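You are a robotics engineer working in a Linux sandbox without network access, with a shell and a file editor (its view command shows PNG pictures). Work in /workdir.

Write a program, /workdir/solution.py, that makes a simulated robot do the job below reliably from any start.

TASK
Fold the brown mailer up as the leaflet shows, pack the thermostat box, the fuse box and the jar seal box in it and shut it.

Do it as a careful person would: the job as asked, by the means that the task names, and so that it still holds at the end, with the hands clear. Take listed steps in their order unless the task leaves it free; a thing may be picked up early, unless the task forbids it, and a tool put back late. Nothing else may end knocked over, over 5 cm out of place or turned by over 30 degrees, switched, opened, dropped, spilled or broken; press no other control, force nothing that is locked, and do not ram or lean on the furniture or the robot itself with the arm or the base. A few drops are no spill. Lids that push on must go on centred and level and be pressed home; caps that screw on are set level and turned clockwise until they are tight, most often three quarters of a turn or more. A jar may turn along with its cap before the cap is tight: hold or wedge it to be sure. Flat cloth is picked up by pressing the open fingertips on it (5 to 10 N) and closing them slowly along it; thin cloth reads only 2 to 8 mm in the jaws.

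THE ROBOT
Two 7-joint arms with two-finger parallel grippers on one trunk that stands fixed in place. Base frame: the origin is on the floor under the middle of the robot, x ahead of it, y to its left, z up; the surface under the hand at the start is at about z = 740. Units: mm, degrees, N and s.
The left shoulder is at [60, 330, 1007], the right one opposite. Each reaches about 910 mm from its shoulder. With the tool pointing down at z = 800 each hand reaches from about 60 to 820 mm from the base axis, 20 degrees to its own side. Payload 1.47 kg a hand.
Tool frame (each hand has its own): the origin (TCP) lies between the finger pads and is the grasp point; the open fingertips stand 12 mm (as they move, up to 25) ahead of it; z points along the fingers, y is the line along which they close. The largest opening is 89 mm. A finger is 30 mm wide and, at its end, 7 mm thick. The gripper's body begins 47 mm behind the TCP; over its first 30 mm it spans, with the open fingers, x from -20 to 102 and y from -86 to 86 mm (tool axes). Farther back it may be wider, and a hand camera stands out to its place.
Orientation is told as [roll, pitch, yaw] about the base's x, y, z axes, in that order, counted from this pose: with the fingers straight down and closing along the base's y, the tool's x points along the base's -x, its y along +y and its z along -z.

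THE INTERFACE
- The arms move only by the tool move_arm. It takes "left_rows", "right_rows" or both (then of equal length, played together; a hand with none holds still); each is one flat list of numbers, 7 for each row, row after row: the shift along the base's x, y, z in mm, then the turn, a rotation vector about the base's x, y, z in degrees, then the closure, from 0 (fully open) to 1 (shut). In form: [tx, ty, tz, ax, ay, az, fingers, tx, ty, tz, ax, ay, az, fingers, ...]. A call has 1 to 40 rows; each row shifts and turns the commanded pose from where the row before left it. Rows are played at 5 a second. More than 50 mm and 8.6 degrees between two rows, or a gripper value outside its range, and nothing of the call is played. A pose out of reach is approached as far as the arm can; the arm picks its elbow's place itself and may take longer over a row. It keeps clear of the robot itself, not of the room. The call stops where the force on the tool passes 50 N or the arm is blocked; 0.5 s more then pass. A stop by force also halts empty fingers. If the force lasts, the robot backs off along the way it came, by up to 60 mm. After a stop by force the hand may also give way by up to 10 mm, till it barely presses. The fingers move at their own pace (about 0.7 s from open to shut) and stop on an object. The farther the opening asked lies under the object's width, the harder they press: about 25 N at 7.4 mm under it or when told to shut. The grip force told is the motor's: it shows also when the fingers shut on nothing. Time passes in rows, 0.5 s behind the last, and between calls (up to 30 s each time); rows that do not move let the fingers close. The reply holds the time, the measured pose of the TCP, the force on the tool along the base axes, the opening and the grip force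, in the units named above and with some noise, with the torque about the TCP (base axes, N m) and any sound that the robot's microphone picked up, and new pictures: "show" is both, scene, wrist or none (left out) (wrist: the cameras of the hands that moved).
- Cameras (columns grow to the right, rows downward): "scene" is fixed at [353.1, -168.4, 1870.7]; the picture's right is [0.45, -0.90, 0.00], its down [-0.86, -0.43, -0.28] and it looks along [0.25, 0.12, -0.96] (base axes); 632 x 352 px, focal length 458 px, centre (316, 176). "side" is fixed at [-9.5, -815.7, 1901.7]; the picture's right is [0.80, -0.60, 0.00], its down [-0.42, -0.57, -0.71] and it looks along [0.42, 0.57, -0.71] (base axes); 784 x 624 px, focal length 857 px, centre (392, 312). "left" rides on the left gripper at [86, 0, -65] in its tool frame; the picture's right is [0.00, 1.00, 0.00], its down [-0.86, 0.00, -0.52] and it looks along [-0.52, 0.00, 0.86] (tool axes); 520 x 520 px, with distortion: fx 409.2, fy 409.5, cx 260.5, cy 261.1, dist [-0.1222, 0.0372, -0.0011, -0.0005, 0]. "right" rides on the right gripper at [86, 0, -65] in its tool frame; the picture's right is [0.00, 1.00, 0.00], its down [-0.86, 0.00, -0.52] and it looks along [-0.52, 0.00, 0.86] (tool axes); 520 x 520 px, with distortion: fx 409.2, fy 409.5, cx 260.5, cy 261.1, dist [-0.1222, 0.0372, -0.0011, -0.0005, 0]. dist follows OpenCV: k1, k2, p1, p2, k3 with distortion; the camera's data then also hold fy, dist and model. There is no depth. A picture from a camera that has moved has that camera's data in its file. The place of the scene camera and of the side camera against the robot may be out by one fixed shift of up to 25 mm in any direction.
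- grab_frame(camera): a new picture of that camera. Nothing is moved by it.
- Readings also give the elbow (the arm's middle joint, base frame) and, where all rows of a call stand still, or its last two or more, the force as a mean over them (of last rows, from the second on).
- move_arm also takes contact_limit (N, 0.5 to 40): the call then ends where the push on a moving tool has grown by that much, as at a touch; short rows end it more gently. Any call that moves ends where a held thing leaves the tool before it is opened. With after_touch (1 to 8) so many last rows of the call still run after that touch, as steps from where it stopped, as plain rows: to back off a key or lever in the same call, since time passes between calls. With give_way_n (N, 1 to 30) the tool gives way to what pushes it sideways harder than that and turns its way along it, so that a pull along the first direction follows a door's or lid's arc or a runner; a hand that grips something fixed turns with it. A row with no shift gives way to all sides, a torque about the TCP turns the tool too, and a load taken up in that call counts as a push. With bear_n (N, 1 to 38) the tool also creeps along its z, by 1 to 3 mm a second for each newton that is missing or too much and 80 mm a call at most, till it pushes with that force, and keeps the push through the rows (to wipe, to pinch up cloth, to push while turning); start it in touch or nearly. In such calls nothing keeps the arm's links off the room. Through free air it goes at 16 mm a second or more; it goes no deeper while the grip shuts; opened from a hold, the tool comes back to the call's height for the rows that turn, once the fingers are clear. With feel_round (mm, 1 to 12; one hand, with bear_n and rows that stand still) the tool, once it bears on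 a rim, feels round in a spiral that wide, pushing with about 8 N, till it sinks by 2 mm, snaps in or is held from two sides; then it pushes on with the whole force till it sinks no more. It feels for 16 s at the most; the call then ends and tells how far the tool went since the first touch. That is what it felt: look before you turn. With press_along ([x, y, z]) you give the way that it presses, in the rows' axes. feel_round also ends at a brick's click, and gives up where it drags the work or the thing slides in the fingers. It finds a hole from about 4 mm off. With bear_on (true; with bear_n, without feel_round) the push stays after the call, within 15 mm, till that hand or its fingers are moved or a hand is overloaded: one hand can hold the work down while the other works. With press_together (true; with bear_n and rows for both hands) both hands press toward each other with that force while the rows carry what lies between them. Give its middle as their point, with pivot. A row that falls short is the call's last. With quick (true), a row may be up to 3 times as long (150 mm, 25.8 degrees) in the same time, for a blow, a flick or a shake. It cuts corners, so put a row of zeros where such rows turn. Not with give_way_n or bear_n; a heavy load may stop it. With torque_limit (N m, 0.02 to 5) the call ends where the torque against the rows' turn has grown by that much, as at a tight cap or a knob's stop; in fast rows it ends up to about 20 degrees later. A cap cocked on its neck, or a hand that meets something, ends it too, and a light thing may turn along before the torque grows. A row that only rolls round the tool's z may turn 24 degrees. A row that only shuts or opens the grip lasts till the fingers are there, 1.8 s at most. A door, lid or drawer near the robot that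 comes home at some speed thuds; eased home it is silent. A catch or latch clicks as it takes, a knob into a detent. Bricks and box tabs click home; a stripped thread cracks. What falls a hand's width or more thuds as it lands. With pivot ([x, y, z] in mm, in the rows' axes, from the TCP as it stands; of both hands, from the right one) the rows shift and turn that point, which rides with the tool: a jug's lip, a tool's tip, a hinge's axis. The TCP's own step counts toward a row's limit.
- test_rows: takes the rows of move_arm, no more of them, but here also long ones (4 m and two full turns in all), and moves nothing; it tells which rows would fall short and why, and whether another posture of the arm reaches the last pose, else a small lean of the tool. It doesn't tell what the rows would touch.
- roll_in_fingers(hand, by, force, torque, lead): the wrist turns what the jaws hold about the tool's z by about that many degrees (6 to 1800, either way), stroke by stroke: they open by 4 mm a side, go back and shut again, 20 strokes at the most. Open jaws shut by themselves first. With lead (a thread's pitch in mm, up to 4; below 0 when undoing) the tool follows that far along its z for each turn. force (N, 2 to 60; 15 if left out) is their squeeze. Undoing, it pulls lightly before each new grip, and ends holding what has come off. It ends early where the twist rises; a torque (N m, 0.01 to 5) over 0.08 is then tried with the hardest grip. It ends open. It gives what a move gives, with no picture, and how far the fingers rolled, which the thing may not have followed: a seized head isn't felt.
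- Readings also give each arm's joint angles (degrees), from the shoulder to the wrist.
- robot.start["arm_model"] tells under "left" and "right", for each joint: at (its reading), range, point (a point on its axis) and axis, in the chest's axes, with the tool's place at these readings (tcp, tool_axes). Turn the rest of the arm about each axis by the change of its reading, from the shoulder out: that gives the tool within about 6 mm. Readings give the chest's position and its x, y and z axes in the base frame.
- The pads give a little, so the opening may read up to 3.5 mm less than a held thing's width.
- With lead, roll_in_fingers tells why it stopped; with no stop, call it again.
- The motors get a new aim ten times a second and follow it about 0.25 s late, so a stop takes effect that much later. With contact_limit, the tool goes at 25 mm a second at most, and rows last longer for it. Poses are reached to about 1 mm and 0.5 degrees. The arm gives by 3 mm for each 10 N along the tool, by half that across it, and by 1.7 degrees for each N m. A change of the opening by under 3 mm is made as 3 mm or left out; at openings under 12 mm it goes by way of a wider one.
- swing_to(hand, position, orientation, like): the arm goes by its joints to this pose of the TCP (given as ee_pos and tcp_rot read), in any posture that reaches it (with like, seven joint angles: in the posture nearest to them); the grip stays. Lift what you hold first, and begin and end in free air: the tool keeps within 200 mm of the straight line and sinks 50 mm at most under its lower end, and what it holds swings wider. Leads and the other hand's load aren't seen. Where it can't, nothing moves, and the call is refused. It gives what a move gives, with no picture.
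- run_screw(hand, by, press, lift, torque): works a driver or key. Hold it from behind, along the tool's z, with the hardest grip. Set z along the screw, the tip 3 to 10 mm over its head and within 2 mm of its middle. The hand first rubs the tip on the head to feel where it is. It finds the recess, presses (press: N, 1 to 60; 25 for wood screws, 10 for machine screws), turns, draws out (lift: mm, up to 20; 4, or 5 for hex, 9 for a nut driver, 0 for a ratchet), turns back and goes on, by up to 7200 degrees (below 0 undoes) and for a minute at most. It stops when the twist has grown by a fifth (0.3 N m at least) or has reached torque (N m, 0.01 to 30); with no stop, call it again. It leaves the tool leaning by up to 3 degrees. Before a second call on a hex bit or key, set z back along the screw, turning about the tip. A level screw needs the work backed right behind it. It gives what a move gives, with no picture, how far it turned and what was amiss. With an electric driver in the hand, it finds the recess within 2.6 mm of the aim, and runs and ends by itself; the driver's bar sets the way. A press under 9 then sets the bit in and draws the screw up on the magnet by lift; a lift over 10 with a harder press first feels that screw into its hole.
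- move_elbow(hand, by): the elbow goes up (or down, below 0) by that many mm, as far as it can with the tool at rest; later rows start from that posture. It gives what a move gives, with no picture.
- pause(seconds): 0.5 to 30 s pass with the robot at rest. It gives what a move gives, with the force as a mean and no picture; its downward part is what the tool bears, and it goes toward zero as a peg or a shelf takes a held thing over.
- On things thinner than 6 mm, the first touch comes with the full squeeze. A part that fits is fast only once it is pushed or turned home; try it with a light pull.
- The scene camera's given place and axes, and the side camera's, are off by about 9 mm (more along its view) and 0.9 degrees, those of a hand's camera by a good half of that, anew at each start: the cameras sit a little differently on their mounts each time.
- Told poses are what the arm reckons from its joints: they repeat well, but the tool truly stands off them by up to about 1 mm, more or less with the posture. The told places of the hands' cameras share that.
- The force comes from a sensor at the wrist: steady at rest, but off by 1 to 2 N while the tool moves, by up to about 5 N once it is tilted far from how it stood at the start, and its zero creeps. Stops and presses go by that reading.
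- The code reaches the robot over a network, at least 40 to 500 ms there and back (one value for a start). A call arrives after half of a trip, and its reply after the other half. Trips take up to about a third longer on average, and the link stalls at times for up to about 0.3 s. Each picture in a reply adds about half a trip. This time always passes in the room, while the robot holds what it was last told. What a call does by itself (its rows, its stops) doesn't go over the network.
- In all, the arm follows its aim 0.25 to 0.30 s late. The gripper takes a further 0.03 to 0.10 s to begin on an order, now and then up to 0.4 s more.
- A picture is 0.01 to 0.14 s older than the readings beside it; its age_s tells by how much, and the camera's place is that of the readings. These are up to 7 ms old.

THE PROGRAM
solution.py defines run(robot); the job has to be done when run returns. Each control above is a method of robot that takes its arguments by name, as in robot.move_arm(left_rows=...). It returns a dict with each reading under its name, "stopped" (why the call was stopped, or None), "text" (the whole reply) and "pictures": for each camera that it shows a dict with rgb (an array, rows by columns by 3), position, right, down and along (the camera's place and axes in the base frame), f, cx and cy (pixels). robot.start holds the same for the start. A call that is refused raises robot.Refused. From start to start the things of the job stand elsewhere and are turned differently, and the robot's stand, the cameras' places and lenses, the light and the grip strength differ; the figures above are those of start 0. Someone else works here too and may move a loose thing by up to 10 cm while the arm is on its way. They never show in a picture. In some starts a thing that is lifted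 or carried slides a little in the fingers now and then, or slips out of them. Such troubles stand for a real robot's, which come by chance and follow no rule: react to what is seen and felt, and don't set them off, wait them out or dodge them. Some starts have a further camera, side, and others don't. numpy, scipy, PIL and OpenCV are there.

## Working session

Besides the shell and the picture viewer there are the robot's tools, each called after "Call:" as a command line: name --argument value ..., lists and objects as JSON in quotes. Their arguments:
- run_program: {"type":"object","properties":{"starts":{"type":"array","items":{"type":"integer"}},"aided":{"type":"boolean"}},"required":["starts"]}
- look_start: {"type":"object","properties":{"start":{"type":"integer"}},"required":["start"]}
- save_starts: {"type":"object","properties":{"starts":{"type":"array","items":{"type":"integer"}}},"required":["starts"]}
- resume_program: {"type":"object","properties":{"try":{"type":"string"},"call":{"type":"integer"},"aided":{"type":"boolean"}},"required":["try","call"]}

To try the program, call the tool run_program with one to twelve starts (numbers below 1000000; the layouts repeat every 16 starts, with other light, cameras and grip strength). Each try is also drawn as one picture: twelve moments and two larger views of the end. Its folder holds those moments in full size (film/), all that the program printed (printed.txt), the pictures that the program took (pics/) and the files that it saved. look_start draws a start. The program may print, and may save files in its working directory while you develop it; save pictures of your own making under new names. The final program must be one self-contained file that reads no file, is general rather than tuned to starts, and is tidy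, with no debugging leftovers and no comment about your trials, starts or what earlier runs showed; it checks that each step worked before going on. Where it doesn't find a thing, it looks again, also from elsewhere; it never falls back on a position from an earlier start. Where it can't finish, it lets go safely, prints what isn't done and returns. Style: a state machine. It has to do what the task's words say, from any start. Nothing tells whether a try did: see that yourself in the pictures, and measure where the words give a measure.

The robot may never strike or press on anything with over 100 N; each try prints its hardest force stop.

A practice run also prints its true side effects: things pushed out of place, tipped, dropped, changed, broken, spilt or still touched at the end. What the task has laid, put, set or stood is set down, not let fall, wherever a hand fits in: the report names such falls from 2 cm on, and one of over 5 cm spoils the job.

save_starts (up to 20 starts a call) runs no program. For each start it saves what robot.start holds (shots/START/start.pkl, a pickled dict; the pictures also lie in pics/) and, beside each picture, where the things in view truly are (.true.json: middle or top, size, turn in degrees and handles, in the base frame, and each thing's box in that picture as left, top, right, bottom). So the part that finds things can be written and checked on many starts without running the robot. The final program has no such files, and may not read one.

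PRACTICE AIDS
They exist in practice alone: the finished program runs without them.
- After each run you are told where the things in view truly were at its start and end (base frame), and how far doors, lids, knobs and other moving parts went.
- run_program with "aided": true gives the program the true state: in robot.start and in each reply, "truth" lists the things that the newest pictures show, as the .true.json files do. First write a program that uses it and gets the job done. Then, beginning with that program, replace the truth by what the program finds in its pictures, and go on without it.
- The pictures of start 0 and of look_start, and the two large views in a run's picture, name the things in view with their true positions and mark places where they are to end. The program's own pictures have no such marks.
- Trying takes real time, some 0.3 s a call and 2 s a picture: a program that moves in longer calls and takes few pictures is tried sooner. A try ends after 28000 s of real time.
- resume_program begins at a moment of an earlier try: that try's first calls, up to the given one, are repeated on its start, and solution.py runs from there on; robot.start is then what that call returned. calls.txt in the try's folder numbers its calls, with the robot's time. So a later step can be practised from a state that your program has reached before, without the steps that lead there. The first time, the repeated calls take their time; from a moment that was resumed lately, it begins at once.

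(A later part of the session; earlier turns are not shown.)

```bash
cd /workdir && cat src/e_fold.py && tail -c +5000 runs/059_start0/full.txt
```

```text
# ---------------------------------------------------------------------------------- the tray

UPRIGHT = 72.0

# The back wall's fold, with the lid's and the wing's that keep the hand clear of the rest.
BACK_ARC = [(0, 0, 42), (30, 2, 35), (60, 2, 22), (90, -5, 5), (112, -14, -8), (130, -6, -22),
            (142, -8, -34), (153, -14, -42)]

# Where the inner finger's tip goes to raise a straight side wall or a curled one, and then to
# roll it in: v, w, lean, opening.
RAISE_STRAIGHT = [(196, 11, 50, 0), (188, 47, 50, 0), (166, 76, 50, 0), (139, 93, 50, 0), (112, 102, 50, 0),
                  (86, 102, 50, 0), (70, 96, 45, 0), (63, 90, 33, 58)]
RAISE_CURLED = [(150, 80, 50, 70), (100, 80, 45, 70), (66, 79, 35, 66)]
ROLL_IN = [(55, 76, 26, 60), (51, 62, 24, 58), (52, 49, 19, 50), (58, 38, 10, 42), (67, 29, 2, 33),
           (78, 26, 0, 22)]

# The folds of a side wall's outer half, top and inner half: flat, raised, curled and home.
SIDE_PARTS = 'outer', 'top', 'inner'
SIDE_FOLDS = [(0, 0, 0), (25, 0, 0), (47, 0, 0), (49, 30, 3), (51, 57, 37), (90, 94, 85)]


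def round_wall(side, v, w, lean, gap):
    """The pose of a hand that reaches round a side wall, by the tip of its inner finger."""
    axes = turn(U, -side * lean) @ upright(180, 180, 20)
    return drawn_back(pad_on(vec(0, side * v, w), axes, gap, side * V), 5)


class Folding(Moves):
    """Set the tray up. Card springs back, so each crease is bent well past where it is to stay."""

    def crease_front_wall(self, hand):
        """Get under the front wall beyond the table's edge and push it over with shut fingers."""
        def push(angle):
            reach = 58.7 if angle < 50 else np.interp(angle, [50, 90], [41.7, 45.0])
            point = panel_point('front', {'front': angle}, -49 - reach, -25, -CARD / 2)
            return back_on(point, upright(90, 180, 40), U, 17 if angle < 50 else 0)

        below = shifted(push(0), -10 * W)
        hand.travel(shifted(below, vec(-25, 0, 50)), 120)
        hand.move(shifted(below, -25 * U), below, step=8)
        hand.tare()
        hand.move(*[push(angle) for angle in np.arange(0, 151, 5.0)], hold=2)
        for _ in range(8):
            u, _, w = hand.measured.tip
            missing = azimuth((u + 49, w - CARD / 2)) - 30.5
            self.note(f'front {153 - missing:.0f}', hand)  # DEV
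            if missing < 2 or np.linalg.norm(hand.force) > 30:
                break
            hand.shift(vec(0.45, 0, -0.9) * min(missing, 5), step=1.5, hold=2)
        hand.move(*[push(angle) for angle in np.arange(140, 59, -10.0)])
        hand.shift(vec(-15, 0, 60))
        self.eyes.state.update({'front': 86.0, ('front ear', LEFT): -18.0, ('front ear', RIGHT): -18.0})

    def scoop_wing(self, hand, holder):
        """Get a finger under the left wing, raise it and pinch it."""
        wing, lying = ('wing', LEFT), self.eyes.fold('back') < 12
        axes, shift = panel_pose('lid', {} if lying else self.eyes.state)
        tool = panel_pose(wing, {wing: 42})[0] @ upright(180, 90, 90)

        def at(point, gap=50.0):
            return pad_on(axes @ point + shift, axes @ tool, gap, axes @ -V)

        level = holder.pose
        hand.travel(at(vec(132, 146, 25 if lying else 0)), 100)
        if lying:
            holder.move(turned(level, U, 8, vec(0, -93, 0)), step=3, hold=1)
        hand.move(*[at(vec(132, v, 8 if lying else -4)) for v in (140, 104)], step=6)
        if lying:
            holder.move(level, step=3)
        under = panel_point(wing, {wing: 42}, 132, 95, -CARD / 2)
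        hand.move(at(under), at(under, 14.0), step=4)
        self.pinch(hand, at(panel_point(wing, {wing: 42}, 132, 95), 0.0))

    def crease_back_wall(self, hand, holder):
        """Lead the back wall over by the lid's wing, and press it down toward the bottom."""
        def grip(wall):
            lid, flap = along(BACK_ARC, wall)
            folds = {'back': wall, 'lid': lid, ('wing', LEFT): flap}
            axes = panel_pose(('wing', LEFT), folds)[0] @ upright(180, 90, 90)
            return Pose(panel_point(('wing', LEFT), folds, 132, 95), axes, 0.0)

        def arc(first, last, off=0.0):
            return [shifted(grip(wall), off) for wall in np.linspace(first, last, int(abs(last - first) / 4) + 2)[1:]]

        def wall_fold():
            tip, axes, _ = hand.measured
            hinge = tip + axes @ vec(-24.5, 0.8 * hand.force @ axes[:, 1], 14)
            return 180 - np.degrees(np.arcsin(min((hinge[2] - CARD / 2) / 58.5, 1)))

        hand.tare()
        self.scoop_wing(hand, holder)
        hand.move(*arc(self.eyes.fold('back'), 100), shifted(grip(108), vec(-8, 0, 2)), hold=1)
        require(hand.opening > 1.2, 'the wing has slipped out of the fingers')
        hand.bear(-W, 10.0, hold=5)
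        self.let_go(holder)
        holder.shift(-50 * U)
        hand.move(*arc(112, 152, vec(-10, 0, -6)), hold=2)
        for _ in range(8):
            self.note(f'back {wall_fold():.0f}', hand)  # DEV
            if wall_fold() > 162 or np.linalg.norm(hand.force) > 32:
                break
            hand.shift(vec(-2, 0, -5) if wall_fold() < 147 else vec(-4, 0, -3), step=1.5, hold=2)
        self.note('back pressed', hand, True)  # DEV
        slid = (hand.measured.tip - grip(160).tip) * (U + V)
        hand.move(*arc(152, 90, slid), hold=1)
        self.release(hand, 40.0, 70.0)
        self.rig.frame = Frame(*self.rig.frame.to_base(slid), self.rig.frame.heading)
        self.eyes.state.update({'back': 88.0, 'lid': -7.0, ('wing', LEFT): -6.0, ('back ear', LEFT): -30.0})

    def fold_ear(self, hand, end):
        """Sweep an ear round its hinge with one finger and squeeze it to its wall."""
        way = 1 if end == 'back' else -1
        out = hand.side * (112 if end == 'back' else 90)
        axes = upright(out, out, 58)

        def at(inward, outward, gap=50.0):
            corner = vec(way * (49 - inward), hand.side * (90 + outward), 0)
            tip = pad_on(corner - 15 * axes[:, 0], axes, gap, way * U).tip
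            return Pose(vec(*tip[:2], 20), axes, gap)

        first = -52 if end == 'back' else -42
        hand.travel(at(first, 64), 20 if hand.pose.tip[2] < 40 else 90)
        hand.move(at(first, 27), step=15)
        hand.move(at(-14, 27), at(6, 21), at(17, 11), at(21, 0), step=7, hold=4)
        bent = hand.force
        hand.move(at(21, -24), step=7)
        hand.move(at(11, -24, 20.0 if end == 'back' else 13.0), step=4, hold=3)
        hand.move(at(21, -24), step=6, hold=1)
        hand.move(at(21, 8), at(10, 64), step=15, hold=4)
        print('   ear', end, bent - hand.force)  # DEV
        require(hand.side * (bent - hand.force)[1] > 0.4, f'the {end} ear was not felt')
        self.eyes.state[end + ' ear', hand.side] = 85.0

    def roll_side_wall(self, hand, holder):
        """Raise a side wall and roll its inner half in over the ears."""
        side = hand.side
        if self.eyes.fold(('top', side)) > 45:
            raising = [round_wall(side, *key) for key in RAISE_CURLED]
            hand.travel(raising[0], 110)
        else:
            raising, level = [round_wall(side, *key) for key in RAISE_STRAIGHT], holder.pose
            hand.travel(shifted(raising[0], vec(0, side * 40, 25)), 110)
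            holder.move(turned(level, U, side * 10, vec(0, -side * 94, 0)), step=3, hold=1)
            hand.move(shifted(raising[0], side * 30 * V), raising[0], step=8)
            holder.move(level, step=3)
        hand.move(*raising[1:], *[round_wall(side, *key) for key in ROLL_IN], step=6, hold=1)

    def lock_side_wall(self, hand):
        """Squeeze a rolled side wall and press it down till its tab clicks into the bottom."""
        side, heard = hand.side, len(self.rig.sounds)
        shut, pivot = round_wall(side, 90, 26, 0, 0), vec(0, side * 95, 26)
        for _ in range(3):
            if hand.pose.tip[2] > 50:
                hand.travel(drawn_back(shut._replace(gap=30.0), 55), 90)
                hand.move(shut._replace(gap=30.0), step=12)
            hand.move(shut, step=4, hold=3)
            for _ in range(3):
                # Rolling the jaws lifts the inner half, so that its tab slides on over the bottom.
                hand.move(turned(shut, U, -side * 10, pivot), step=3, hold=2)
                hand.move(turned(shut, U, side * 5, pivot), step=3, hold=2)
                self.note('rolled', hand)  # DEV
                if hand.opening < 12.5:
                    break
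            require(6 < hand.opening < 12.5, 'the inner wall does not lie against the outer one')
            self.release(hand, 30.0, 55.0)
            hand.move(Pose(vec(-4, side * 87, 76), shut.axes, 0.0), hold=2)
            hand.tare()
            require(hand.touch(-20 * W, 3.0), 'the side wall does not stand')
            hand.bear(-W, 18.0, hold=6)
            self.note('pressed', hand)  # DEV
            hand.lift_off(40 * W)
            if any('click' in sound for sound in self.rig.sounds[heard:]):
                self.eyes.state.update({(part, side): 90.0 for part in SIDE_PARTS + ('front ear', 'back ear')})
                return
        raise StepFailed('the side wall does not click home')
60 [ 661.2 -271.   750.1   49.3] 0.78 [-1.8  2.  -0.7]
    spot jar seal box p60 [ 600.8 -219.1  750.1   49.7] 1.00 [-1.2  2.9 -0.3]
    refine jar seal box p61 [ 601.5 -218.   750.1   49.3] 1.00 [-0.5  4.  -0.7]
gripped t=634 #271 r [  13.1 -333.3   17.9] F [ 0.1  0.2 -0.5] gap 43.3 
    see p62 sl [570.4 113.5   3.4] err [ 0.4  1.5 -0.6] 0.97 
over t=653 #279 r [  3.2 -40.8  83.2] F [ 0.4 -0.   0. ] gap 43.3 
down t=662 #281 r [  3.4 -39.9   9.5] F [0.  0.7 0.5] gap 43.3 
STATE pack t=667 #284 
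    spot thermostat box p64 [ 724.  -324.   750.    49.6] 0.63 [ 0.   1.  -0.4]
    spot fuse box p64 [ 660.9 -271.3  750.1   49.6] 0.68 [-2.1  1.7 -0.4]
    refine fuse box p65 [ 662.7 -270.1  750.1   49.4] 1.00 [-0.3  2.9 -0.6]
gripped t=688 #292 r [  68.9 -388.1   17.5] F [0.1 0.2 0.3] gap 33.4 
    see p66 sl [570.3 110.3   3.6] err [ 0.3  1.3 -0.4] 0.96 
over t=709 #300 r [ 2.8 45.5 82.9] F [0.  0.3 0.1] gap 33.4 
down t=717 #302 r [ 3.2 46.  13.1] F [ 0.1 -0.1 -0.2] gap 33.4 
STATE pack t=723 #305 
    SWING right t=735 [  5.9  10.    0.  122.4 -26.4  38.7  18.5] -> [ 23.3  -7.1 -16.9 123.7  -4.   34.9   2.5] [ 0.  -0.5 -0.1] None
    spot thermostat box p68 [ 724.4 -323.7  750.    49.4] 0.62 [ 0.4  1.3 -0.6]
    refine thermostat box p69 [ 723.8 -322.   750.    49.3] 0.55 [-0.2  3.  -0.7]
gripped t=747 #314 r [ 126.4 -440.7   18.2] F [ 0.3 -0.   0. ] gap 27.7 
    see p70 sl [569.5 114.3   3.3] err [0.5 1.3 0.3] 0.97 
over t=768 #322 r [ 2.3  5.7 83. ] F [-0.1  0.5  0.3] gap 27.7 
down t=776 #324 r [ 2.2  5.6 12.1] F [0.  0.1 0.6] gap 27.7 
STATE tuck t=782 #327 
    see p72 sl [568.8 113.9   3.3] err [-0.2  0.9  0.3] 0.98 
pinch t=796 #333 l [-6.2 89.6 44.5] F [ 0.  -0.9  0. ] gap 9.5 
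    see p74 sr [568.1 115.8   3.3] err [-0.9  2.8 -0.7] 0.94 
pinch t=816 #340 r [ 65.2 -56.  178.6] F [-0.1  0.7  0.4] gap 2.7 
    see p76 sr [568.5 116.    3.4] err [-1.5  2.  -0.6] 0.98 TK=63
STATE right_wing t=832 #347 
    see p78 sr [568.6 116.    3.4] err [-1.4  2.  -0.6] 0.98 
wing squeezed t=852 #355 r [ 53.  -56.4 112.4] F [0.2 1.1 0.8] gap 8.0 
    see p80 sr [568.8 115.7   3.2] err [-1.2  1.7 -0.8] 0.98 wR=90
STATE left_wing t=860 #360 
    see p82 sr [570.3 114.4   3.3] err [ 0.3  0.4 -0.7] 0.97 
pinch t=872 #366 r [ -5.7 -89.9  44.5] F [-0.1 -1.7  0.4] gap 9.5 
    SWING left t=887 [  25.9   10.     0.   110.1   53.6   82.3 -125.1] -> [  -1.4   17.7  -28.6  108.5   65.4   94.8 -131.2] [0.4 0.2 0.3] None
    see p84 sl [571.  116.6   3.7] err [2.  1.6 0.7] 0.95 LI=85/89
wing squeezed t=906 #379 l [ 52.6  56.3 112.2] F [ 2.3 -2.   0.6] gap 11.0 
    see p86 sl [571.5 116.9   3.8] err [1.5 1.9 0.8] 0.96 LI=85/89 wL=90
STATE shut t=912 #384 
    SWING right t=927 [   3.7   10.     0.   134.2   88.4   56.8 -123.8] -> [  15.2   -3.6   -5.8  134.4   86.5   53.3 -123.7] [-0.7  0.1 -0.6] None
    see p88 slr [569.3 117.1   3. ] err [-0.7  2.1  0. ] 0.92 LI=85/89
    see p91 sl [569.8 116.1   3.2] err [-0.2  1.1  0.2] 0.99 LI=85/89
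tuck squeezed t=940 #399 l [ 52.8   1.3 128.4] F [ 0.1 -0.  -1.2] gap 16.0 
56 t=948 #401 l [-14.6   0.1  90.9] F [-1.4 -0.   4.7] gap 35.7 
      true ([572.0, 116.0, 741.0], 3.0) B=91 F=90 LI=89 LID=51 LT=91 RI=86 RT=93 TK=118 eLF=89 wL=88 wR=92
66 t=950 #403 l [-15.7  -0.2  78.2] F [ 0.2 -0.7  3.5] gap 37.2 
      true ([575.0, 116.0, 741.0], 3.0) B=91 F=90 LI=89 LID=63 LT=91 RT=93 TK=116 eLF=89 eRF=89 wL=88 wR=92
lid pressed t=960 #408 l [-19.8   1.4  57.8] F [-4.6  2.1 11.8] gap 0.0 
    see p95 slr [563.3 116.9   1.9] err [-0.7  1.9 -0.1] 0.96 TK=91 LID=83 LI=85/89
shut: the lid does not stay shut
STATE shut t=988 #419 
    see p98 slr [563.5 117.    1.9] err [-0.5  2.  -0.1] 0.96 TK=95 LID=85 LI=85/89
    see p101 slr [563.5 117.    1.9] err [-0.5  2.  -0.1] 0.96 LI=85/89
    see p104 sl [564.1 115.3   1.9] err [ 0.1  0.3 -0.1] 0.99 TK=95/88 LID=84/91 LI=85/89
tuck squeezed t=1020 #433 l [-25.3   0.7  65.2] F [-0.2 -0.4  0. ] gap 14.1 
56 t=1029 #435 l [-14.3  -0.1  88.5] F [-0.1 -0.5 -0.3] gap 33.8 
      true ([583.0, 114.0, 741.0], 2.0) B=91 F=89 LI=89 LID=90 LT=91 RT=93 TK=90 eLF=89 eRF=89 wL=89 wR=92
66 t=1031 #437 l [-15.5   0.5  75.4] F [-0.1 -0.3 -0.4] gap 37.2 
      true ([583.0, 114.0, 741.0], 2.0) B=91 F=89 LI=89 LID=90 LT=91 RT=93 TK=90 eLF=89 eRF=89 wL=89 wR=92
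lid pressed t=1041 #442 l [-19.7   0.5  56.8] F [-2.6  1.4 10.3] gap 0.0 
    see p108 slr [582.4 115.8   1.5] err [-0.6  1.8 -0.5] 0.97 TK=88 LID=87 LI=85/89
The mailer is folded, packed and shut.
```

```bash
cd /workdir && cat src/d_job.py src/f_pack.py
```

```text
# ---------------------------------------------------------------------------------- shared moves

def along(stops, at):
    """Interpolate a table whose first column rises."""
    stops = np.array(stops, float)
    return [np.interp(at, stops[:, 0], column) for column in stops.T[1:]]


def require(condition, complaint):
    if not condition:
        raise StepFailed(complaint)


BLANK_RIM = np.vstack(MAILER.placed({'x': 0, 'y': 0, 'z': 0, 'heading': 0})[0])
TRAY_RIM = prism([(-52, -96), (52, -122), (52, 122), (-52, 96)], 0, 0, 10.0)[0]


class Moves:
    """What all steps need: to look, to hold the mailer and to slide it over the table."""

    def __init__(self, robot):
        self.rig = Rig(robot)
        self.left, self.right = self.rig.left, self.rig.right
        self.eyes = Eyes(self.rig)
        self.holding = {}

    def other(self, hand):
        return self.right if hand is self.left else self.left

    def park(self, hand):
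        frame = self.rig.frame
        tip = frame.from_base(vec(420, hand.side * 540, TABLE + 250))
        hand.wander(Pose(tip, frame.axes.T @ upright(180 + 90 * hand.side), FULL_GAP), 230)

    def look(self, *hands, unsure=()):
        """Look at the mailer from its sides with these hands, and from farther off if need be."""
        for distance, lean in ((400, 65), (500, 40)):
            for hand in hands:
                out = 96 if hand is self.left else -112
                hand.wander(looking_at(vec(25, 0, 50), upright(out, out, lean), distance), 130)
                hand.unwind()
            if self.eyes.locate(*hands, unsure=unsure):
                return
        raise StepFailed('the mailer was not recognised')

    def approach(self, hand, pose, height):
        """Go to a pose near the mailer, and go after it if it has been moved meanwhile."""
        for _ in range(3):
            hand.travel(pose, height)
            require(self.eyes.locate(hand), 'the mailer is not where it was')
            if np.linalg.norm(hand.pose.tip - pose.tip) < 6:
                return hand.move(pose)
            hand.move(drawn_back(hand.pose, 50))
            self.look(hand)
        raise StepFailed('the mailer keeps moving')

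    def pinch(self, hand, pose, layers=1):
        """Shut the fingers at a pose, and make sure that they hold so many layers of card."""
        hand.move(pose._replace(gap=0.0), step=4, hold=3)
        self.note('pinch', hand)  # DEV
        require(abs(hand.opening - 3.1 * layers) < 0.9 + 0.9 * layers,
                f'the {hand.name} hand has not got the card')

    def release(self, hand, gap=36.0, by=45.0):
        hand.move(hand.pose._replace(gap=gap), hold=1)
        hand.move(drawn_back(hand.pose, by))

    def let_go(self, hand):
        """Let go of the wall that a hand holds, if any, and make room on its side."""
        wall = self.holding.pop(hand, None)
        if wall:
            self.release(hand)
            hand.shift(vec(-40, hand.side * 140, 40))

    def hold_front_wall(self, hand):
        """Pinch the front wall from the front and set it upright."""
        def grip(fold, gap=0.0):
            axes = turn(W, -hand.side * 22) @ upright(180 + 90 * hand.side, 180, 90)
            return Pose(panel_point('front', {'front': fold}, -79, hand.side * 30),
                        panel_pose('front', {'front': fold})[0] @ axes, gap)

        if self.holding.get(hand) == 'front':
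            return
        fold = np.clip(self.eyes.fold('front'), 70, 90)
        self.approach(hand, drawn_back(grip(fold, 46.0), 55), 85)
        hand.move(grip(fold, 46.0), step=12)
        self.pinch(hand, grip(fold))
        hand.move(*[grip(angle) for angle in np.linspace(fold, 89, 4)[1:]], hold=1)
        self.holding[hand] = 'front'
        self.eyes.state['front'] = 88.0

    def hold_side_wall(self, hand):
        if self.holding.get(hand) == 'side':
            return
        self.let_go(hand)
        grip = Pose(vec(-6, hand.side * 89.6, 45), upright(180, 180, 40), 36.0)
        self.approach(hand, drawn_back(grip, 60), 0)
        hand.move(grip, step=12)
        self.pinch(hand, grip, 3)
        self.holding[hand] = 'side'

    def hand_over(self, hand):
        """Have this hand, and it alone, hold the front wall."""
        self.let_go(self.other(hand))
        self.hold_front_wall(hand)

    def clear_place(self, x, y, heading, rim, margin):
        """The first place from this one leftward at which a rim keeps off the board."""
        board = self.eyes.board
        while board and distance_to(board, Frame(x, y, TABLE, heading).to_base(rim)).min() < margin:
            y += 5
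        return x, y, heading

    def edge_place(self):
        """Where the front wall stands out over the table's edge."""
        return self.clear_place(self.eyes.edge + 67, 200, 12, BLANK_RIM, 15)

    def folding_place(self, heading):
        return self.clear_place(max(555, self.eyes.edge + 66), 205, heading, BLANK_RIM, 32)

    def packing_place(self):
        return self.clear_place(max(570, self.eyes.edge + 62), 115, 3, TRAY_RIM, 28)

    def way_of_mailer(self, hand, x, y, heading, step):
        """The poses of a hand that takes the mailer along to a place."""
        frame = self.rig.frame
        spin, goal = wrap(heading - frame.heading), frame.from_base(vec(x, y, TABLE))
        count = int(np.ceil(max(np.linalg.norm(goal) / step, 3.5 * abs(spin) / step, 1)))
        return [shifted(turned(hand.pose, W, k * spin), k * goal) for k in np.linspace(0, 1, count + 1)[1:]]

    def lies_at(self, x, y, heading, within=7.0):
        frame = self.rig.frame
        return (np.hypot(*(frame.origin[:2] - (x, y))) < within
                and abs(wrap(frame.heading - heading)) < within / 2)

    def carry(self, hand, x, y, heading):
        """Slide the mailer over the table by the wall that the hand holds."""
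        if not self.lies_at(x, y, heading):
            hand.move(*self.way_of_mailer(hand, x, y, heading, 12), hold=1)
            self.rig.frame = Frame(x, y, TABLE, heading)
        require(hand.opening > 1.2, f'the wall has slipped out of the {hand.name} hand')

    def drag(self, hand, x, y, heading):
        """Slide the flat blank with the open fingertips pressed on it, first clear of the board."""
        self.approach(hand, Pose(vec(15, 145, 25), upright(180), FULL_GAP), 100)
        require(hand.touch(-30 * W, 3.0, step=2.5), 'the card is not under the fingers')
        hand.bear(-W, 18.0, hold=5)
        frame = self.rig.frame
        for place in ((frame.origin[0], max(y, frame.origin[1]), frame.heading), (x, y, heading)):
            if not self.lies_at(*place):
                hand.bear(-W, 18.0, *self.way_of_mailer(hand, *place, 8), hold=2)
                lag = (hand.pose.tip - hand.measured.tip) * (U + V)
                hand.bear(-W, 18.0, shifted(hand.pose, lag), hold=2)
                self.rig.frame = Frame(*place[:2], TABLE, place[2])
        hand.lift_off(60 * W)

    def pin(self, hand):
        """Press the bottom on the table with the shut fingertips and keep it so."""
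        self.approach(hand, Pose(vec(22, 35, 25), upright(180, 90, 30), 0.0), 60)
        hand.tare()
        require(hand.touch(-30 * W, 4.0, step=2.5), 'the bottom is not under the fingers')
        for _ in range(2):
            hand.bear(-W, 22.0, hold=4)
            hand.shift(0.7 * hand.force * (U + V), step=2.0)
        hand.bear(-W, 22.0, hold=4, bear_on=True)
        self.note('pin', hand)  # DEV


# ---------------------------------------------------------------------------------- packing

Grip = namedtuple('Grip', 'name pose lean width across')


def tips_meet(pose, points):
    """Whether any of the points lies between the fingertips or under them."""
    x, y, _ = np.abs((points - pose.tip) @ pose.axes).T
    return bool(np.any((x < 18) & (y < pose.gap / 2 + 11)))


def grip_height(lean):
    """How high over a small box's foot the middle of the fingertips takes it."""
    return 5 + 15 * cos_sin(lean)[1]


class Packing(Moves):
    """Bring the small boxes into the tray with the right hand."""

    def foot(self, box):
        return self.rig.frame.from_base(frame_of(box).origin)

    def view_from_above(self, place):
        """The right hand's view of a place, taken from over the mailer's height."""
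        toward = azimuth(self.rig.frame.from_base(self.right.shoulder) - place)
        self.right.wander(looking_at(place, upright(toward, toward, 28), 385), 240)
        self.right.unwind()
        return self.eyes.view('right')

    def find_boxes(self, names):
        board = self.eyes.board.middle if self.eyes.board else vec(650, -170, TABLE)
        view = self.view_from_above(self.rig.frame.from_base(board))
        return {name: self.eyes.spot(name, view) or self.search_box(name) for name in names}

    def search_box(self, name):
        """Look for a small box with the scene camera, and along the way to the tray."""
        self.park(self.right)
        scene = self.eyes.view('scene')
        self.eyes.find_board(scene)
        box = self.eyes.spot(name, scene)
        for place in ([self.foot(box)] if box else []) + [vec(0, -240, 0), vec(0, 0, 0)]:
            box = self.eyes.spot(name, self.view_from_above(place))
            if box:
                return box
        raise StepFailed(f'the {name} was not found')

    def in_tray(self, box):
        u, v, _ = self.foot(box)
        return abs(u) < 47 and abs(v) < 85

    def rim(self, model, state):
        return self.rig.frame.from_base(np.vstack(model.placed(state)[0]))

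    def grips(self, name, box, across):
        """Grips across a small box or by its ends, the more upright ones first."""
        kind, foot = ITEMS[name], self.foot(box)
        width = kind.width if across else kind.length
        outward = azimuth(foot - self.rig.frame.from_base(self.right.shoulder))
        yaw = outward + wrap(box['heading'] - self.rig.frame.heading + 90 * (not across) - outward, 180)
        for spin, lean in [(0, 12), (0, 18), (180, 10), (0, 25)] + [(0, 32), (0, 38)] * (not across):
            axes = upright(yaw + spin, yaw + spin + 180, lean)
            pose = Pose(foot + grip_height(lean) * W, axes, min(width + 16, FULL_GAP))
            yield Grip(name, pose, lean, width, across)

    def choose_grip(self, boxes):
        """A free grip in reach, across the nearest box that has one, or else by a box's ends."""
        hand, mailer = self.right, self.rim(MAILER, self.eyes.state)
        names = sorted(boxes, key=lambda name: np.linalg.norm(frame_of(boxes[name]).origin - hand.shoulder))
        for across, name in itertools.product((True, False), names):
            others = [self.rim(BOXES[other], boxes[other]) for other in names if other != name]
            for grip in self.grips(name, boxes[name], across):
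                above = shifted(grip.pose, 60 * W)
                if not (any(tips_meet(grip.pose, points) for points in others) or meets(grip.pose, mailer)
                        or meets(above, mailer)) and hand.reaches(hand.way_to(above, 90) + [grip.pose]):
                    return grip
        raise StepFailed('no small box can be taken')

    def pick(self, grip, box):
        """Take a small box. Returns whether it was still there to be taken."""
        hand = self.right
        hand.travel(shifted(grip.pose, 60 * W), 90)
        seen = self.eyes.refine(grip.name, box, self.eyes.view('right'))
        if not seen or np.linalg.norm(self.foot(seen) - self.foot(box)) > 7:
            return False
        pose = shifted(grip.pose, (self.foot(seen) - self.foot(box)) * (U + V))
        hand.move(shifted(pose, 60 * W), shifted(pose, 22 * W), hold=2)
        if not hand.touch(-22 * W, 5.0, step=4.0):
            hand.move(pose._replace(gap=grip.width - 5), hold=3)
            self.note('gripped', hand)  # DEV
            if abs(hand.opening - grip.width) < 3.5:
                hand.holds = grip.width
                hand.shift(32 * W, step=10)
                return True
            hand.set_gap(pose.gap)
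        hand.lift_off(60 * W)
        return False

    def set_down(self, at):
        """Lower what the right hand holds until it rests, there or higher up, and let go."""
        hand = self.right
        hand.tare()
        landed = hand.touch(at.tip - 5 * W - hand.pose.tip, 3.0, step=2.5)
        self.note('down', hand)  # DEV
        require(landed and abs(hand.opening - hand.holds) < 3.5, 'the small box was not set down')
        width, hand.holds = hand.holds, 0
        hand.set_gap(width + 5)
        hand.lift_off(80 * W)

    def bring_nearer(self, lean, others):
        """Set the held box down on the board's nearest free place."""
        hand, board = self.right, self.eyes.board
        require(board, 'the board was not found')
        spots = Frame(*board.middle, board.heading).to_base([(k, 0, 0) for k in np.arange(-90, 91, 10.0)])
        free = [spot for spot in spots if all(np.linalg.norm(spot - other) > 70 for other in others)]
        spot = min(free, key=lambda place: np.linalg.norm(place - hand.shoulder))
        at = hand.pose._replace(tip=self.rig.frame.from_base(spot) + grip_height(lean) * W)
        hand.travel(shifted(at, 32 * W))
        self.set_down(at)

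    def put_in(self, name, lean):
        """Carry the held box low over the table, lift it over the side wall and set it down."""
        hand = self.right
        aside = vec(-30, -255, max(hand.pose.tip[2], 50))
        hand.move(hand.pose._replace(tip=aside), step=30)
        hand.travel(Pose(aside, upright(0, 180, lean), hand.gap))
        require(self.eyes.locate(self.left), 'the mailer is not where it was')
        at = Pose(vec(3, ITEMS[name].slot, CARD + grip_height(lean)), upright(0, 180, lean), hand.gap)
        over = shifted(at, 72 * W)
        beside = over._replace(tip=vec(-10, -140, over.tip[2]))
        hand.move(at._replace(tip=vec(-20, -160, aside[2])), beside, over, step=30, hold=1)
        self.note('over', hand)  # DEV
        self.set_down(at)
        hand.move(*[hand.pose._replace(tip=vec(u, v, 100)) for u, v, _ in (beside.tip, aside)])
```

```bash
cd /workdir && ls runs | tail -30 && ls runs/046* && grep -n "true" runs/046*/printed.txt | tail -12
```

```text
043_start0
044_start0
045_start0
046_start0
047_start0
048_start0
048_start1
048_start11
048_start12
048_start13
048_start3
048_start4
048_start6
049_start1
049_start13
049_start4
049_start6
050_start0
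050_start13
051_start0
052_start0
053_start0
054_start0
055_start0
056_start0
057_start0
058_start0
058_start13
059_start0
059_start13
calls.txt
film
film.png
pics
printed.txt
solution.py
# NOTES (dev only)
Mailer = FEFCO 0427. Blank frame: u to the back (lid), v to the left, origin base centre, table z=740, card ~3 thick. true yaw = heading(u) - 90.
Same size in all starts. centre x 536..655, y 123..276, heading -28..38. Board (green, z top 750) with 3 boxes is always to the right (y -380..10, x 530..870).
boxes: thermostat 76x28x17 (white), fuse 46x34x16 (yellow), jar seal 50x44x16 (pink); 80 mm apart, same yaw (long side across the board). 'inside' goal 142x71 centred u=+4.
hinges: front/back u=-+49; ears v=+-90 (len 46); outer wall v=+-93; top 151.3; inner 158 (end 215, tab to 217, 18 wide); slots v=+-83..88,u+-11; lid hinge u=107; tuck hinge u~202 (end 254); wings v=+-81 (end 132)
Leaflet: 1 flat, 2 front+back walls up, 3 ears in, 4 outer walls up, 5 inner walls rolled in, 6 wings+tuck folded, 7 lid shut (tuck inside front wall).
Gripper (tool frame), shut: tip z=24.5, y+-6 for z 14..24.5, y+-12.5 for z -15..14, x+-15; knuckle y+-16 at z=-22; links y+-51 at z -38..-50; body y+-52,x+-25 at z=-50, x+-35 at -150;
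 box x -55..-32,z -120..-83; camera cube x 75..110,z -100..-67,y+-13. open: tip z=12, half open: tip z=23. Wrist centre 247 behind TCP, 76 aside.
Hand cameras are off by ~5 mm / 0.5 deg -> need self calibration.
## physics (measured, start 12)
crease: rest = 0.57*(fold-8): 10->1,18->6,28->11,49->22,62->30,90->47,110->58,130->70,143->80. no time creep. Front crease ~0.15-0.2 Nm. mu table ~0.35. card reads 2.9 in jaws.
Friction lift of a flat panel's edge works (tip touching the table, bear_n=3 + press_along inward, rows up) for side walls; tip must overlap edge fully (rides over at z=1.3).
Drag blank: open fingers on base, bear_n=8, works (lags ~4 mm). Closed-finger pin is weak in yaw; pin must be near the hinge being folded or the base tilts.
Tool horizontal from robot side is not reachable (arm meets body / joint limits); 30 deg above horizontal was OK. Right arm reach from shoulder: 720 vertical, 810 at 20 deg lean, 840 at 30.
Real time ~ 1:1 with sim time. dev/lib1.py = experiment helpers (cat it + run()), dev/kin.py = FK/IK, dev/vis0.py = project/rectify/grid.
## layout
table edge parallel to y: x approx per start 0:450 1:500 2:490 3:535 4:450 5:495 6:440 7:455 8:505 9:455 10:455 11:450 12:425 13:515 14:435 15:485. leaflet foot ~410 behind edge. Board ~285x125, 10 thick.
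Moving the mailer >5 cm is not flagged. j7 limit is where the camera points to own shoulder: L yaw in [-13,337], R yaw in [-312,38].
## PLAN (L=left hand, R=right hand)
0 calibrate cams on flat blank; drag so the front wall overhangs ~40.
1 back wall: R pins base (open, lean fwd 35); L friction-lifts left wing with pad of lower finger, leans, slides in, pinches wing (yaw 180), drives lid hinge on its arc to 120 (lid -15), R off, on to ~155 (strut on table, no holder needed), back, release -> rest ~85.
2 front wall: R pins base u~+25; L pad under overhang (yaw 270, lean 35), pushes to ~155.
3 ears only need ~115 fold (rest ~60): outer wall pushes them in. back ear: tool leaning out 45-50, camera up.
4 side wall: pass 1 friction lift + pinch/pre-crease; pass 2 V-block with open jaws (B on outer wall, A on inner), rotate to vertical, descend + squeeze -> click. Left by L (R pins base), then L pinches finished wall, R does right side.
5 pack (R fetches; keep |v|<70, u>-40). 6 wings: other hand pinches tuck+lid; sweep wing, slide jaws over, squeeze (rest>=80). 7 close: tuck must be >=106 deg at entry (lid 32 deg up).
finger tip z in tool frame: -30+sqrt(55^2-(gap/2-8.6)^2).
## context 2
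dev/model.py = offline panels/gripper clearance (clear, hands, draw). ori(yaw,toward,lean): body leans TOWARD azimuth. Working pose idea: x_c in 545..580, y_c=max(200,board+252), heading 0; one primitive lift_edge (touch table or depth -6) for wing/front/sides.
```

```bash
cd /workdir && cat src/c_2eyes.py src/c_3eyes.py
```

```text
# ---------------------------------------------------------------------------------- seeing

MAILER = Model({name: prism(panel.outline, 0, CARD, 9.0) for name, panel in PANELS.items()}, panel_pose)
BOXES = {name: Model({name: prism(rectangle(-kind.length / 2, kind.length / 2, -kind.width / 2, kind.width / 2),
                                  0, kind.height, 3.0)}, lambda *_: (np.eye(3), np.zeros(3)))
         for name, kind in ITEMS.items()}
Patch = namedtuple('Patch', 'middle length width heading')
LOOSE = {'x': 10.0, 'y': 10.0, 'heading': 5.0}
BENCH = (250, -480), (1100, 750)
BOARD_TOP = 10.0
CAMERA_AT, CAMERA_AIM = vec(86, 0, -65), unit((-0.44, 0, 0.90))

# Warmth and greenness as they differ from the grey table's: where the likeness begins and is full.
SHADES = {
    'card': [(0, 0.0, 0.42), (0, 0.95, 0.75), (1, -0.2, -0.1), (1, 0.3, 0.2)],
    'board': [(1, 0.06, 0.18), (0, 0.3, 0.15)],
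    'fuse box': [(0, 0.3, 0.85), (1, 0.12, 0.24)],
    'jar seal box': [(1, 0.0, -0.22)],
    'thermostat box': [(0, 0.25, 0.15), (1, 0.14, 0.07), (1, -0.14, -0.07), (2, -0.05, 0.27)],
}


def likeness(view, table, thing):
    """How like a thing's colour each pixel is, given the table's warmth and greenness."""
    grey = (np.abs(view.colour[..., :2] - table) < (0.1, 0.05)).all(-1) & ~view.dark & (view.hidden == 0)
    colour = view.colour - vec(*table, np.median(view.colour[grey, 2]) if grey.any() else 0.0)
    ramps = [np.clip((colour[..., i] - zero) / (one - zero), 0, 1) for i, zero, one in SHADES[thing]]
    return (np.prod(ramps, axis=0) * ~view.dark).astype(np.float32)


def table_colour(views, state):
    """The warmth and greenness of the table round the mailer."""
    plan = Plan((state['x'] - 100, state['y'] - 320), (state['x'] + 300, state['y'] + 320), TABLE, 6.0)
    colours = []
    for view in views:
        colour, seen = plan.spread(view, view.colour, state)
        colours.append(colour[seen & (colour[..., 2] > np.log(60)), :2])
    colours = np.vstack(colours)
    if len(colours) < 100:
        raise StepFailed(f'the {views[0].camera} camera does not show the table')
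    return np.median(colours[colours[:, 0] < np.percentile(colours[:, 0], 10) + 0.2], axis=0)


def search(sights, state, headings):
    """The mailer's place that suits the pictures best, by sliding its outline over the table."""
    plan, half, best = Plan(*BENCH, TABLE, 4.0), 80, (-np.inf, state)
    votes = [np.prod(plan.spread(view, 2 * like - 1, state), axis=0) for view, like in sights]
    for heading in headings:
        solids, _ = MAILER.placed({**state, 'heading': heading})
        score = 0.0
        for (view, _), vote in zip(sights, votes):
            eye = view.mounted(state)[0]
            shadow = np.zeros((2 * half + 1,) * 2, np.float32)
            for points in solids:
                cast = eye + (points - eye) * (eye[2] - TABLE) / np.maximum(eye[2] - points[:, 2:], 30)
                cells = (cast[:, :2] - (state['x'], state['y'])) / plan.pitch + half
                cv2.fillConvexPoly(shadow, cv2.convexHull(np.round(cells).astype(np.int32)), 1)
            score = score + cv2.filter2D(vote, -1, shadow, borderType=cv2.BORDER_CONSTANT)
        row, column = np.unravel_index(np.argmax(score), score.shape)
        if score[row, column] > best[0]:
            x, y, _ = plan.place((column, row))
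            best = score[row, column], {**state, 'x': x, 'y': y, 'heading': heading}
    return best[1]


def likeliest(sights, state, choices):
    """The state with that choice of folds at which the mailer covers most card and least else."""
    votes = [(2 * like - 1) * (view.hidden == 0) for view, like in sights]

    def change(folds):
        return sum(abs(angle - state.get(name, 0.0)) for name, angle in folds.items())

    def score(folds):
        solids, _ = MAILER.placed({**state, **folds})
        covered = sum(vote[view.cover(solids, state) > 0].sum() for (view, _), vote in zip(sights, votes))
        return covered - change(folds)

    return {**state, **max(choices, key=score)}


def settle(sights, state, unsure):
    """Fit the mailer's place and its creased folds to the sights, trying the unsure folds first."""
    def spreads():
        return {**LOOSE, **{name: 2.0 for name in PANELS if name in state}}

    for _ in range(2 if unsure else 0):
        for choices in unsure:
            state = likeliest(sights, state, choices)
        state, _ = fit(MAILER, state, spreads(), sights, (16, 12, 8))
    return fit(MAILER, state, spreads(), sights)


def patches(view, like, state, z):
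    """The rectangles round the patches of a likeness, taken to lie on a level."""
    plan = Plan(*BENCH, z, 1.5)
    on_plan, seen = plan.spread(view, like, state)
    mask = cv2.morphologyEx(((on_plan > 0.55) & seen).view(np.uint8), cv2.MORPH_CLOSE, np.ones((3, 3)))
    for contour in cv2.findContours(mask, cv2.RETR_EXTERNAL, cv2.CHAIN_APPROX_SIMPLE)[0]:
        middle, size, angle = cv2.minAreaRect(contour)
        if min(size) > 6:
            yield Patch(plan.place(middle), plan.pitch * (max(size) + 1), plan.pitch * (min(size) + 1),
                        angle + 90 * (size[1] > size[0]))


def distance_to(patch, points):
    """How far points lie outside a patch, seen from above."""
    local = Frame(*patch.middle, patch.heading).from_base(points)[:, :2]
    return np.linalg.norm(np.maximum(np.abs(local) - (patch.length / 2, patch.width / 2), 0), axis=1)


def table_edge(views, state):
    """Where the table ends toward the robot: the first fall of brightness, in most views."""
    plan = Plan((state['x'] - 300, state['y'] - 220), (state['x'] - 30, state['y'] + 260), TABLE, 1.0)
    found = []
    for view in views:
        card = cv2.dilate(view.cover(MAILER.placed(state)[0], state), np.ones((9, 9), np.uint8))
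        bright, seen = plan.spread(view, np.where(card, np.nan, view.colour[..., 2]), state)
        bright = np.ma.array(bright, mask=~seen | np.isnan(bright))
        rise = bright[:, 4:] - bright[:, :-4]
        profile = np.ma.median(rise, axis=0).filled(0) * (rise.count(axis=0) > 40)
        peaks = np.flatnonzero((profile > 0.12) & (profile == ndimage.maximum_filter1d(profile, 9)))
        found += [plan.low[0] + 2 + peak for peak in peaks[-1:]]
    if len(found) < 3:
        raise StepFailed("the table's edge was not seen")
    return float(np.median(found))


def looking_at(target, axes, distance):
    """The pose from which the hand's camera sees a point, clear of the fingers."""
    tcp = target - axes @ (distance * CAMERA_AIM + CAMERA_AT)
    return Pose(tcp + tip_ahead(FULL_GAP) * axes[:, 2], axes, FULL_GAP)


class Eyes:
    """The cameras and what they have shown: the mailer's state, the table's edge, the board."""

    def __init__(self, rig):
        self.rig = rig
        self.state = {'x': 600.0, 'y': 180.0, 'z': TABLE, 'heading': 0.0}
        self.table = {}
        self.edge = None
        self.board = None

    def view(self, camera):
        view = View(camera, self.rig.robot.grab_frame(camera=camera)['pictures'][camera])
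        view.hide(self.rig.left.solids() + self.rig.right.solids(), self.state)
        if camera not in self.table:
            self.table[camera] = table_colour([view], self.state)
        return view

    def sights(self, views, thing='card'):
        return [(view, likeness(view, self.table[view.camera], thing)) for view in views]

    def keep(self, state):
        self.state = state
        self.rig.frame = frame_of(state)

    def fold(self, name):
        return self.state.get(name, 0.0)

    def find_blank(self, view):
        """Look for the flat blank in a view. Returns whether it is there."""
        sights = self.sights([view])
        state = search(sights, self.state, np.arange(-180, 180, 6.0))
        state, share = fit(MAILER, state, LOOSE, sights)
        if share > 0.6:
            self.keep(state)
        return share > 0.6

    def calibrate(self, views):
        """Find how the hands' cameras and the scene camera sit, from views of the flat blank."""
        for camera in self.table:
            self.table[camera] = table_colour([view for view in views if view.camera == camera], self.state)
        near = self.sights([view for view in views if view.camera != 'scene'])
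        far = self.sights([view for view in views if view.camera == 'scene'])
        mounts = {(hand, i): 4.0 if i < 3 else 0.5 for hand in ('left', 'right') for i in range(6)}
        state = search(near, self.state, self.state['heading'] + np.arange(-4, 5, 2.0))
        state, _ = fit(MAILER, state, {**LOOSE, **mounts}, near)
        state, _ = fit(MAILER, state, {('scene', i): 15.0 if i < 3 else 0.7 for i in range(6)}, far,
                       (24, 16, 12, 8, 5, 4, 3))
        if min(agreement(MAILER, state, [sight]) for sight in near + far) < 0.75:
            raise StepFailed('the views of the blank do not agree')
        self.keep(state)
        self.edge = table_edge(views, state)
        self.find_board(far[0][0])

    def find_board(self, view):
        found = patches(*self.sights([view], 'board')[0], self.state, TABLE + BOARD_TOP)
        self.board = max((patch for patch in found if patch.width > 60), key=lambda patch: patch.length,
                         default=self.board)

    def locate(self, *hands, **options):
        return self.follow(self.sights([self.view(name) for name in ['scene'] + [h.name for h in hands]]),
                           **options)

    def follow(self, sights, unsure=()):
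        """Bring the mailer's place and folds up to date. Returns whether it was recognised.

        unsure holds, for each part that may be far from where it was, the sets of folds to try.
        """
        frame = self.rig.frame
        guess = {**self.state, 'x': frame.origin[0], 'y': frame.origin[1], 'heading': frame.heading}
        state, share = settle(sights, guess, unsure)
        for _ in range(2):
            if share > 0.8:
                break
            guess = search(sights, guess, frame.heading + np.arange(-60, 61, 5.0))
            state, share = max((state, share), settle(sights, guess, unsure), key=lambda pair: pair[1])
        self.share = share  # DEV
        if share > 0.6:
            self.keep(state)
        return share > 0.6

    def spot(self, name, view):
        """The state of a small box in a view, or None."""
        kind, sights, fits = ITEMS[name], self.sights([view], name), []
        for patch in patches(*sights[0], self.state, TABLE + BOARD_TOP + kind.height):
            if (-10 < patch.length - kind.length < 24 and -6 < patch.width - kind.width < 24
                    and self.edge < patch.middle[0] < self.edge + 390):
                for heading in (patch.heading, patch.heading + 90):
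                    guess = {**self.state, 'x': patch.middle[0], 'y': patch.middle[1],
                             'z': self.ground(patch.middle), 'heading': heading}
                    fits.append(fit(BOXES[name], guess, {**LOOSE, 'z': 0.5}, sights))
        box, share = max(fits, key=lambda pair: pair[1], default=(None, 0.0))
        self.share = share  # DEV
        return box if share > 0.45 else None

    def refine(self, name, box, view):
        """The state of a small box in a view if it is still about where it was, or None."""
        box, share = fit(BOXES[name], box, LOOSE, self.sights([view], name), (24, 16, 12, 8, 5, 4))
        self.share = share  # DEV
        return box if share > 0.4 else None

    def ground(self, place):
        """The height of what carries a small box at a place."""
        on_board = self.board is not None and distance_to(self.board, place[None])[0] <= 0
        return TABLE + BOARD_TOP * on_board
```

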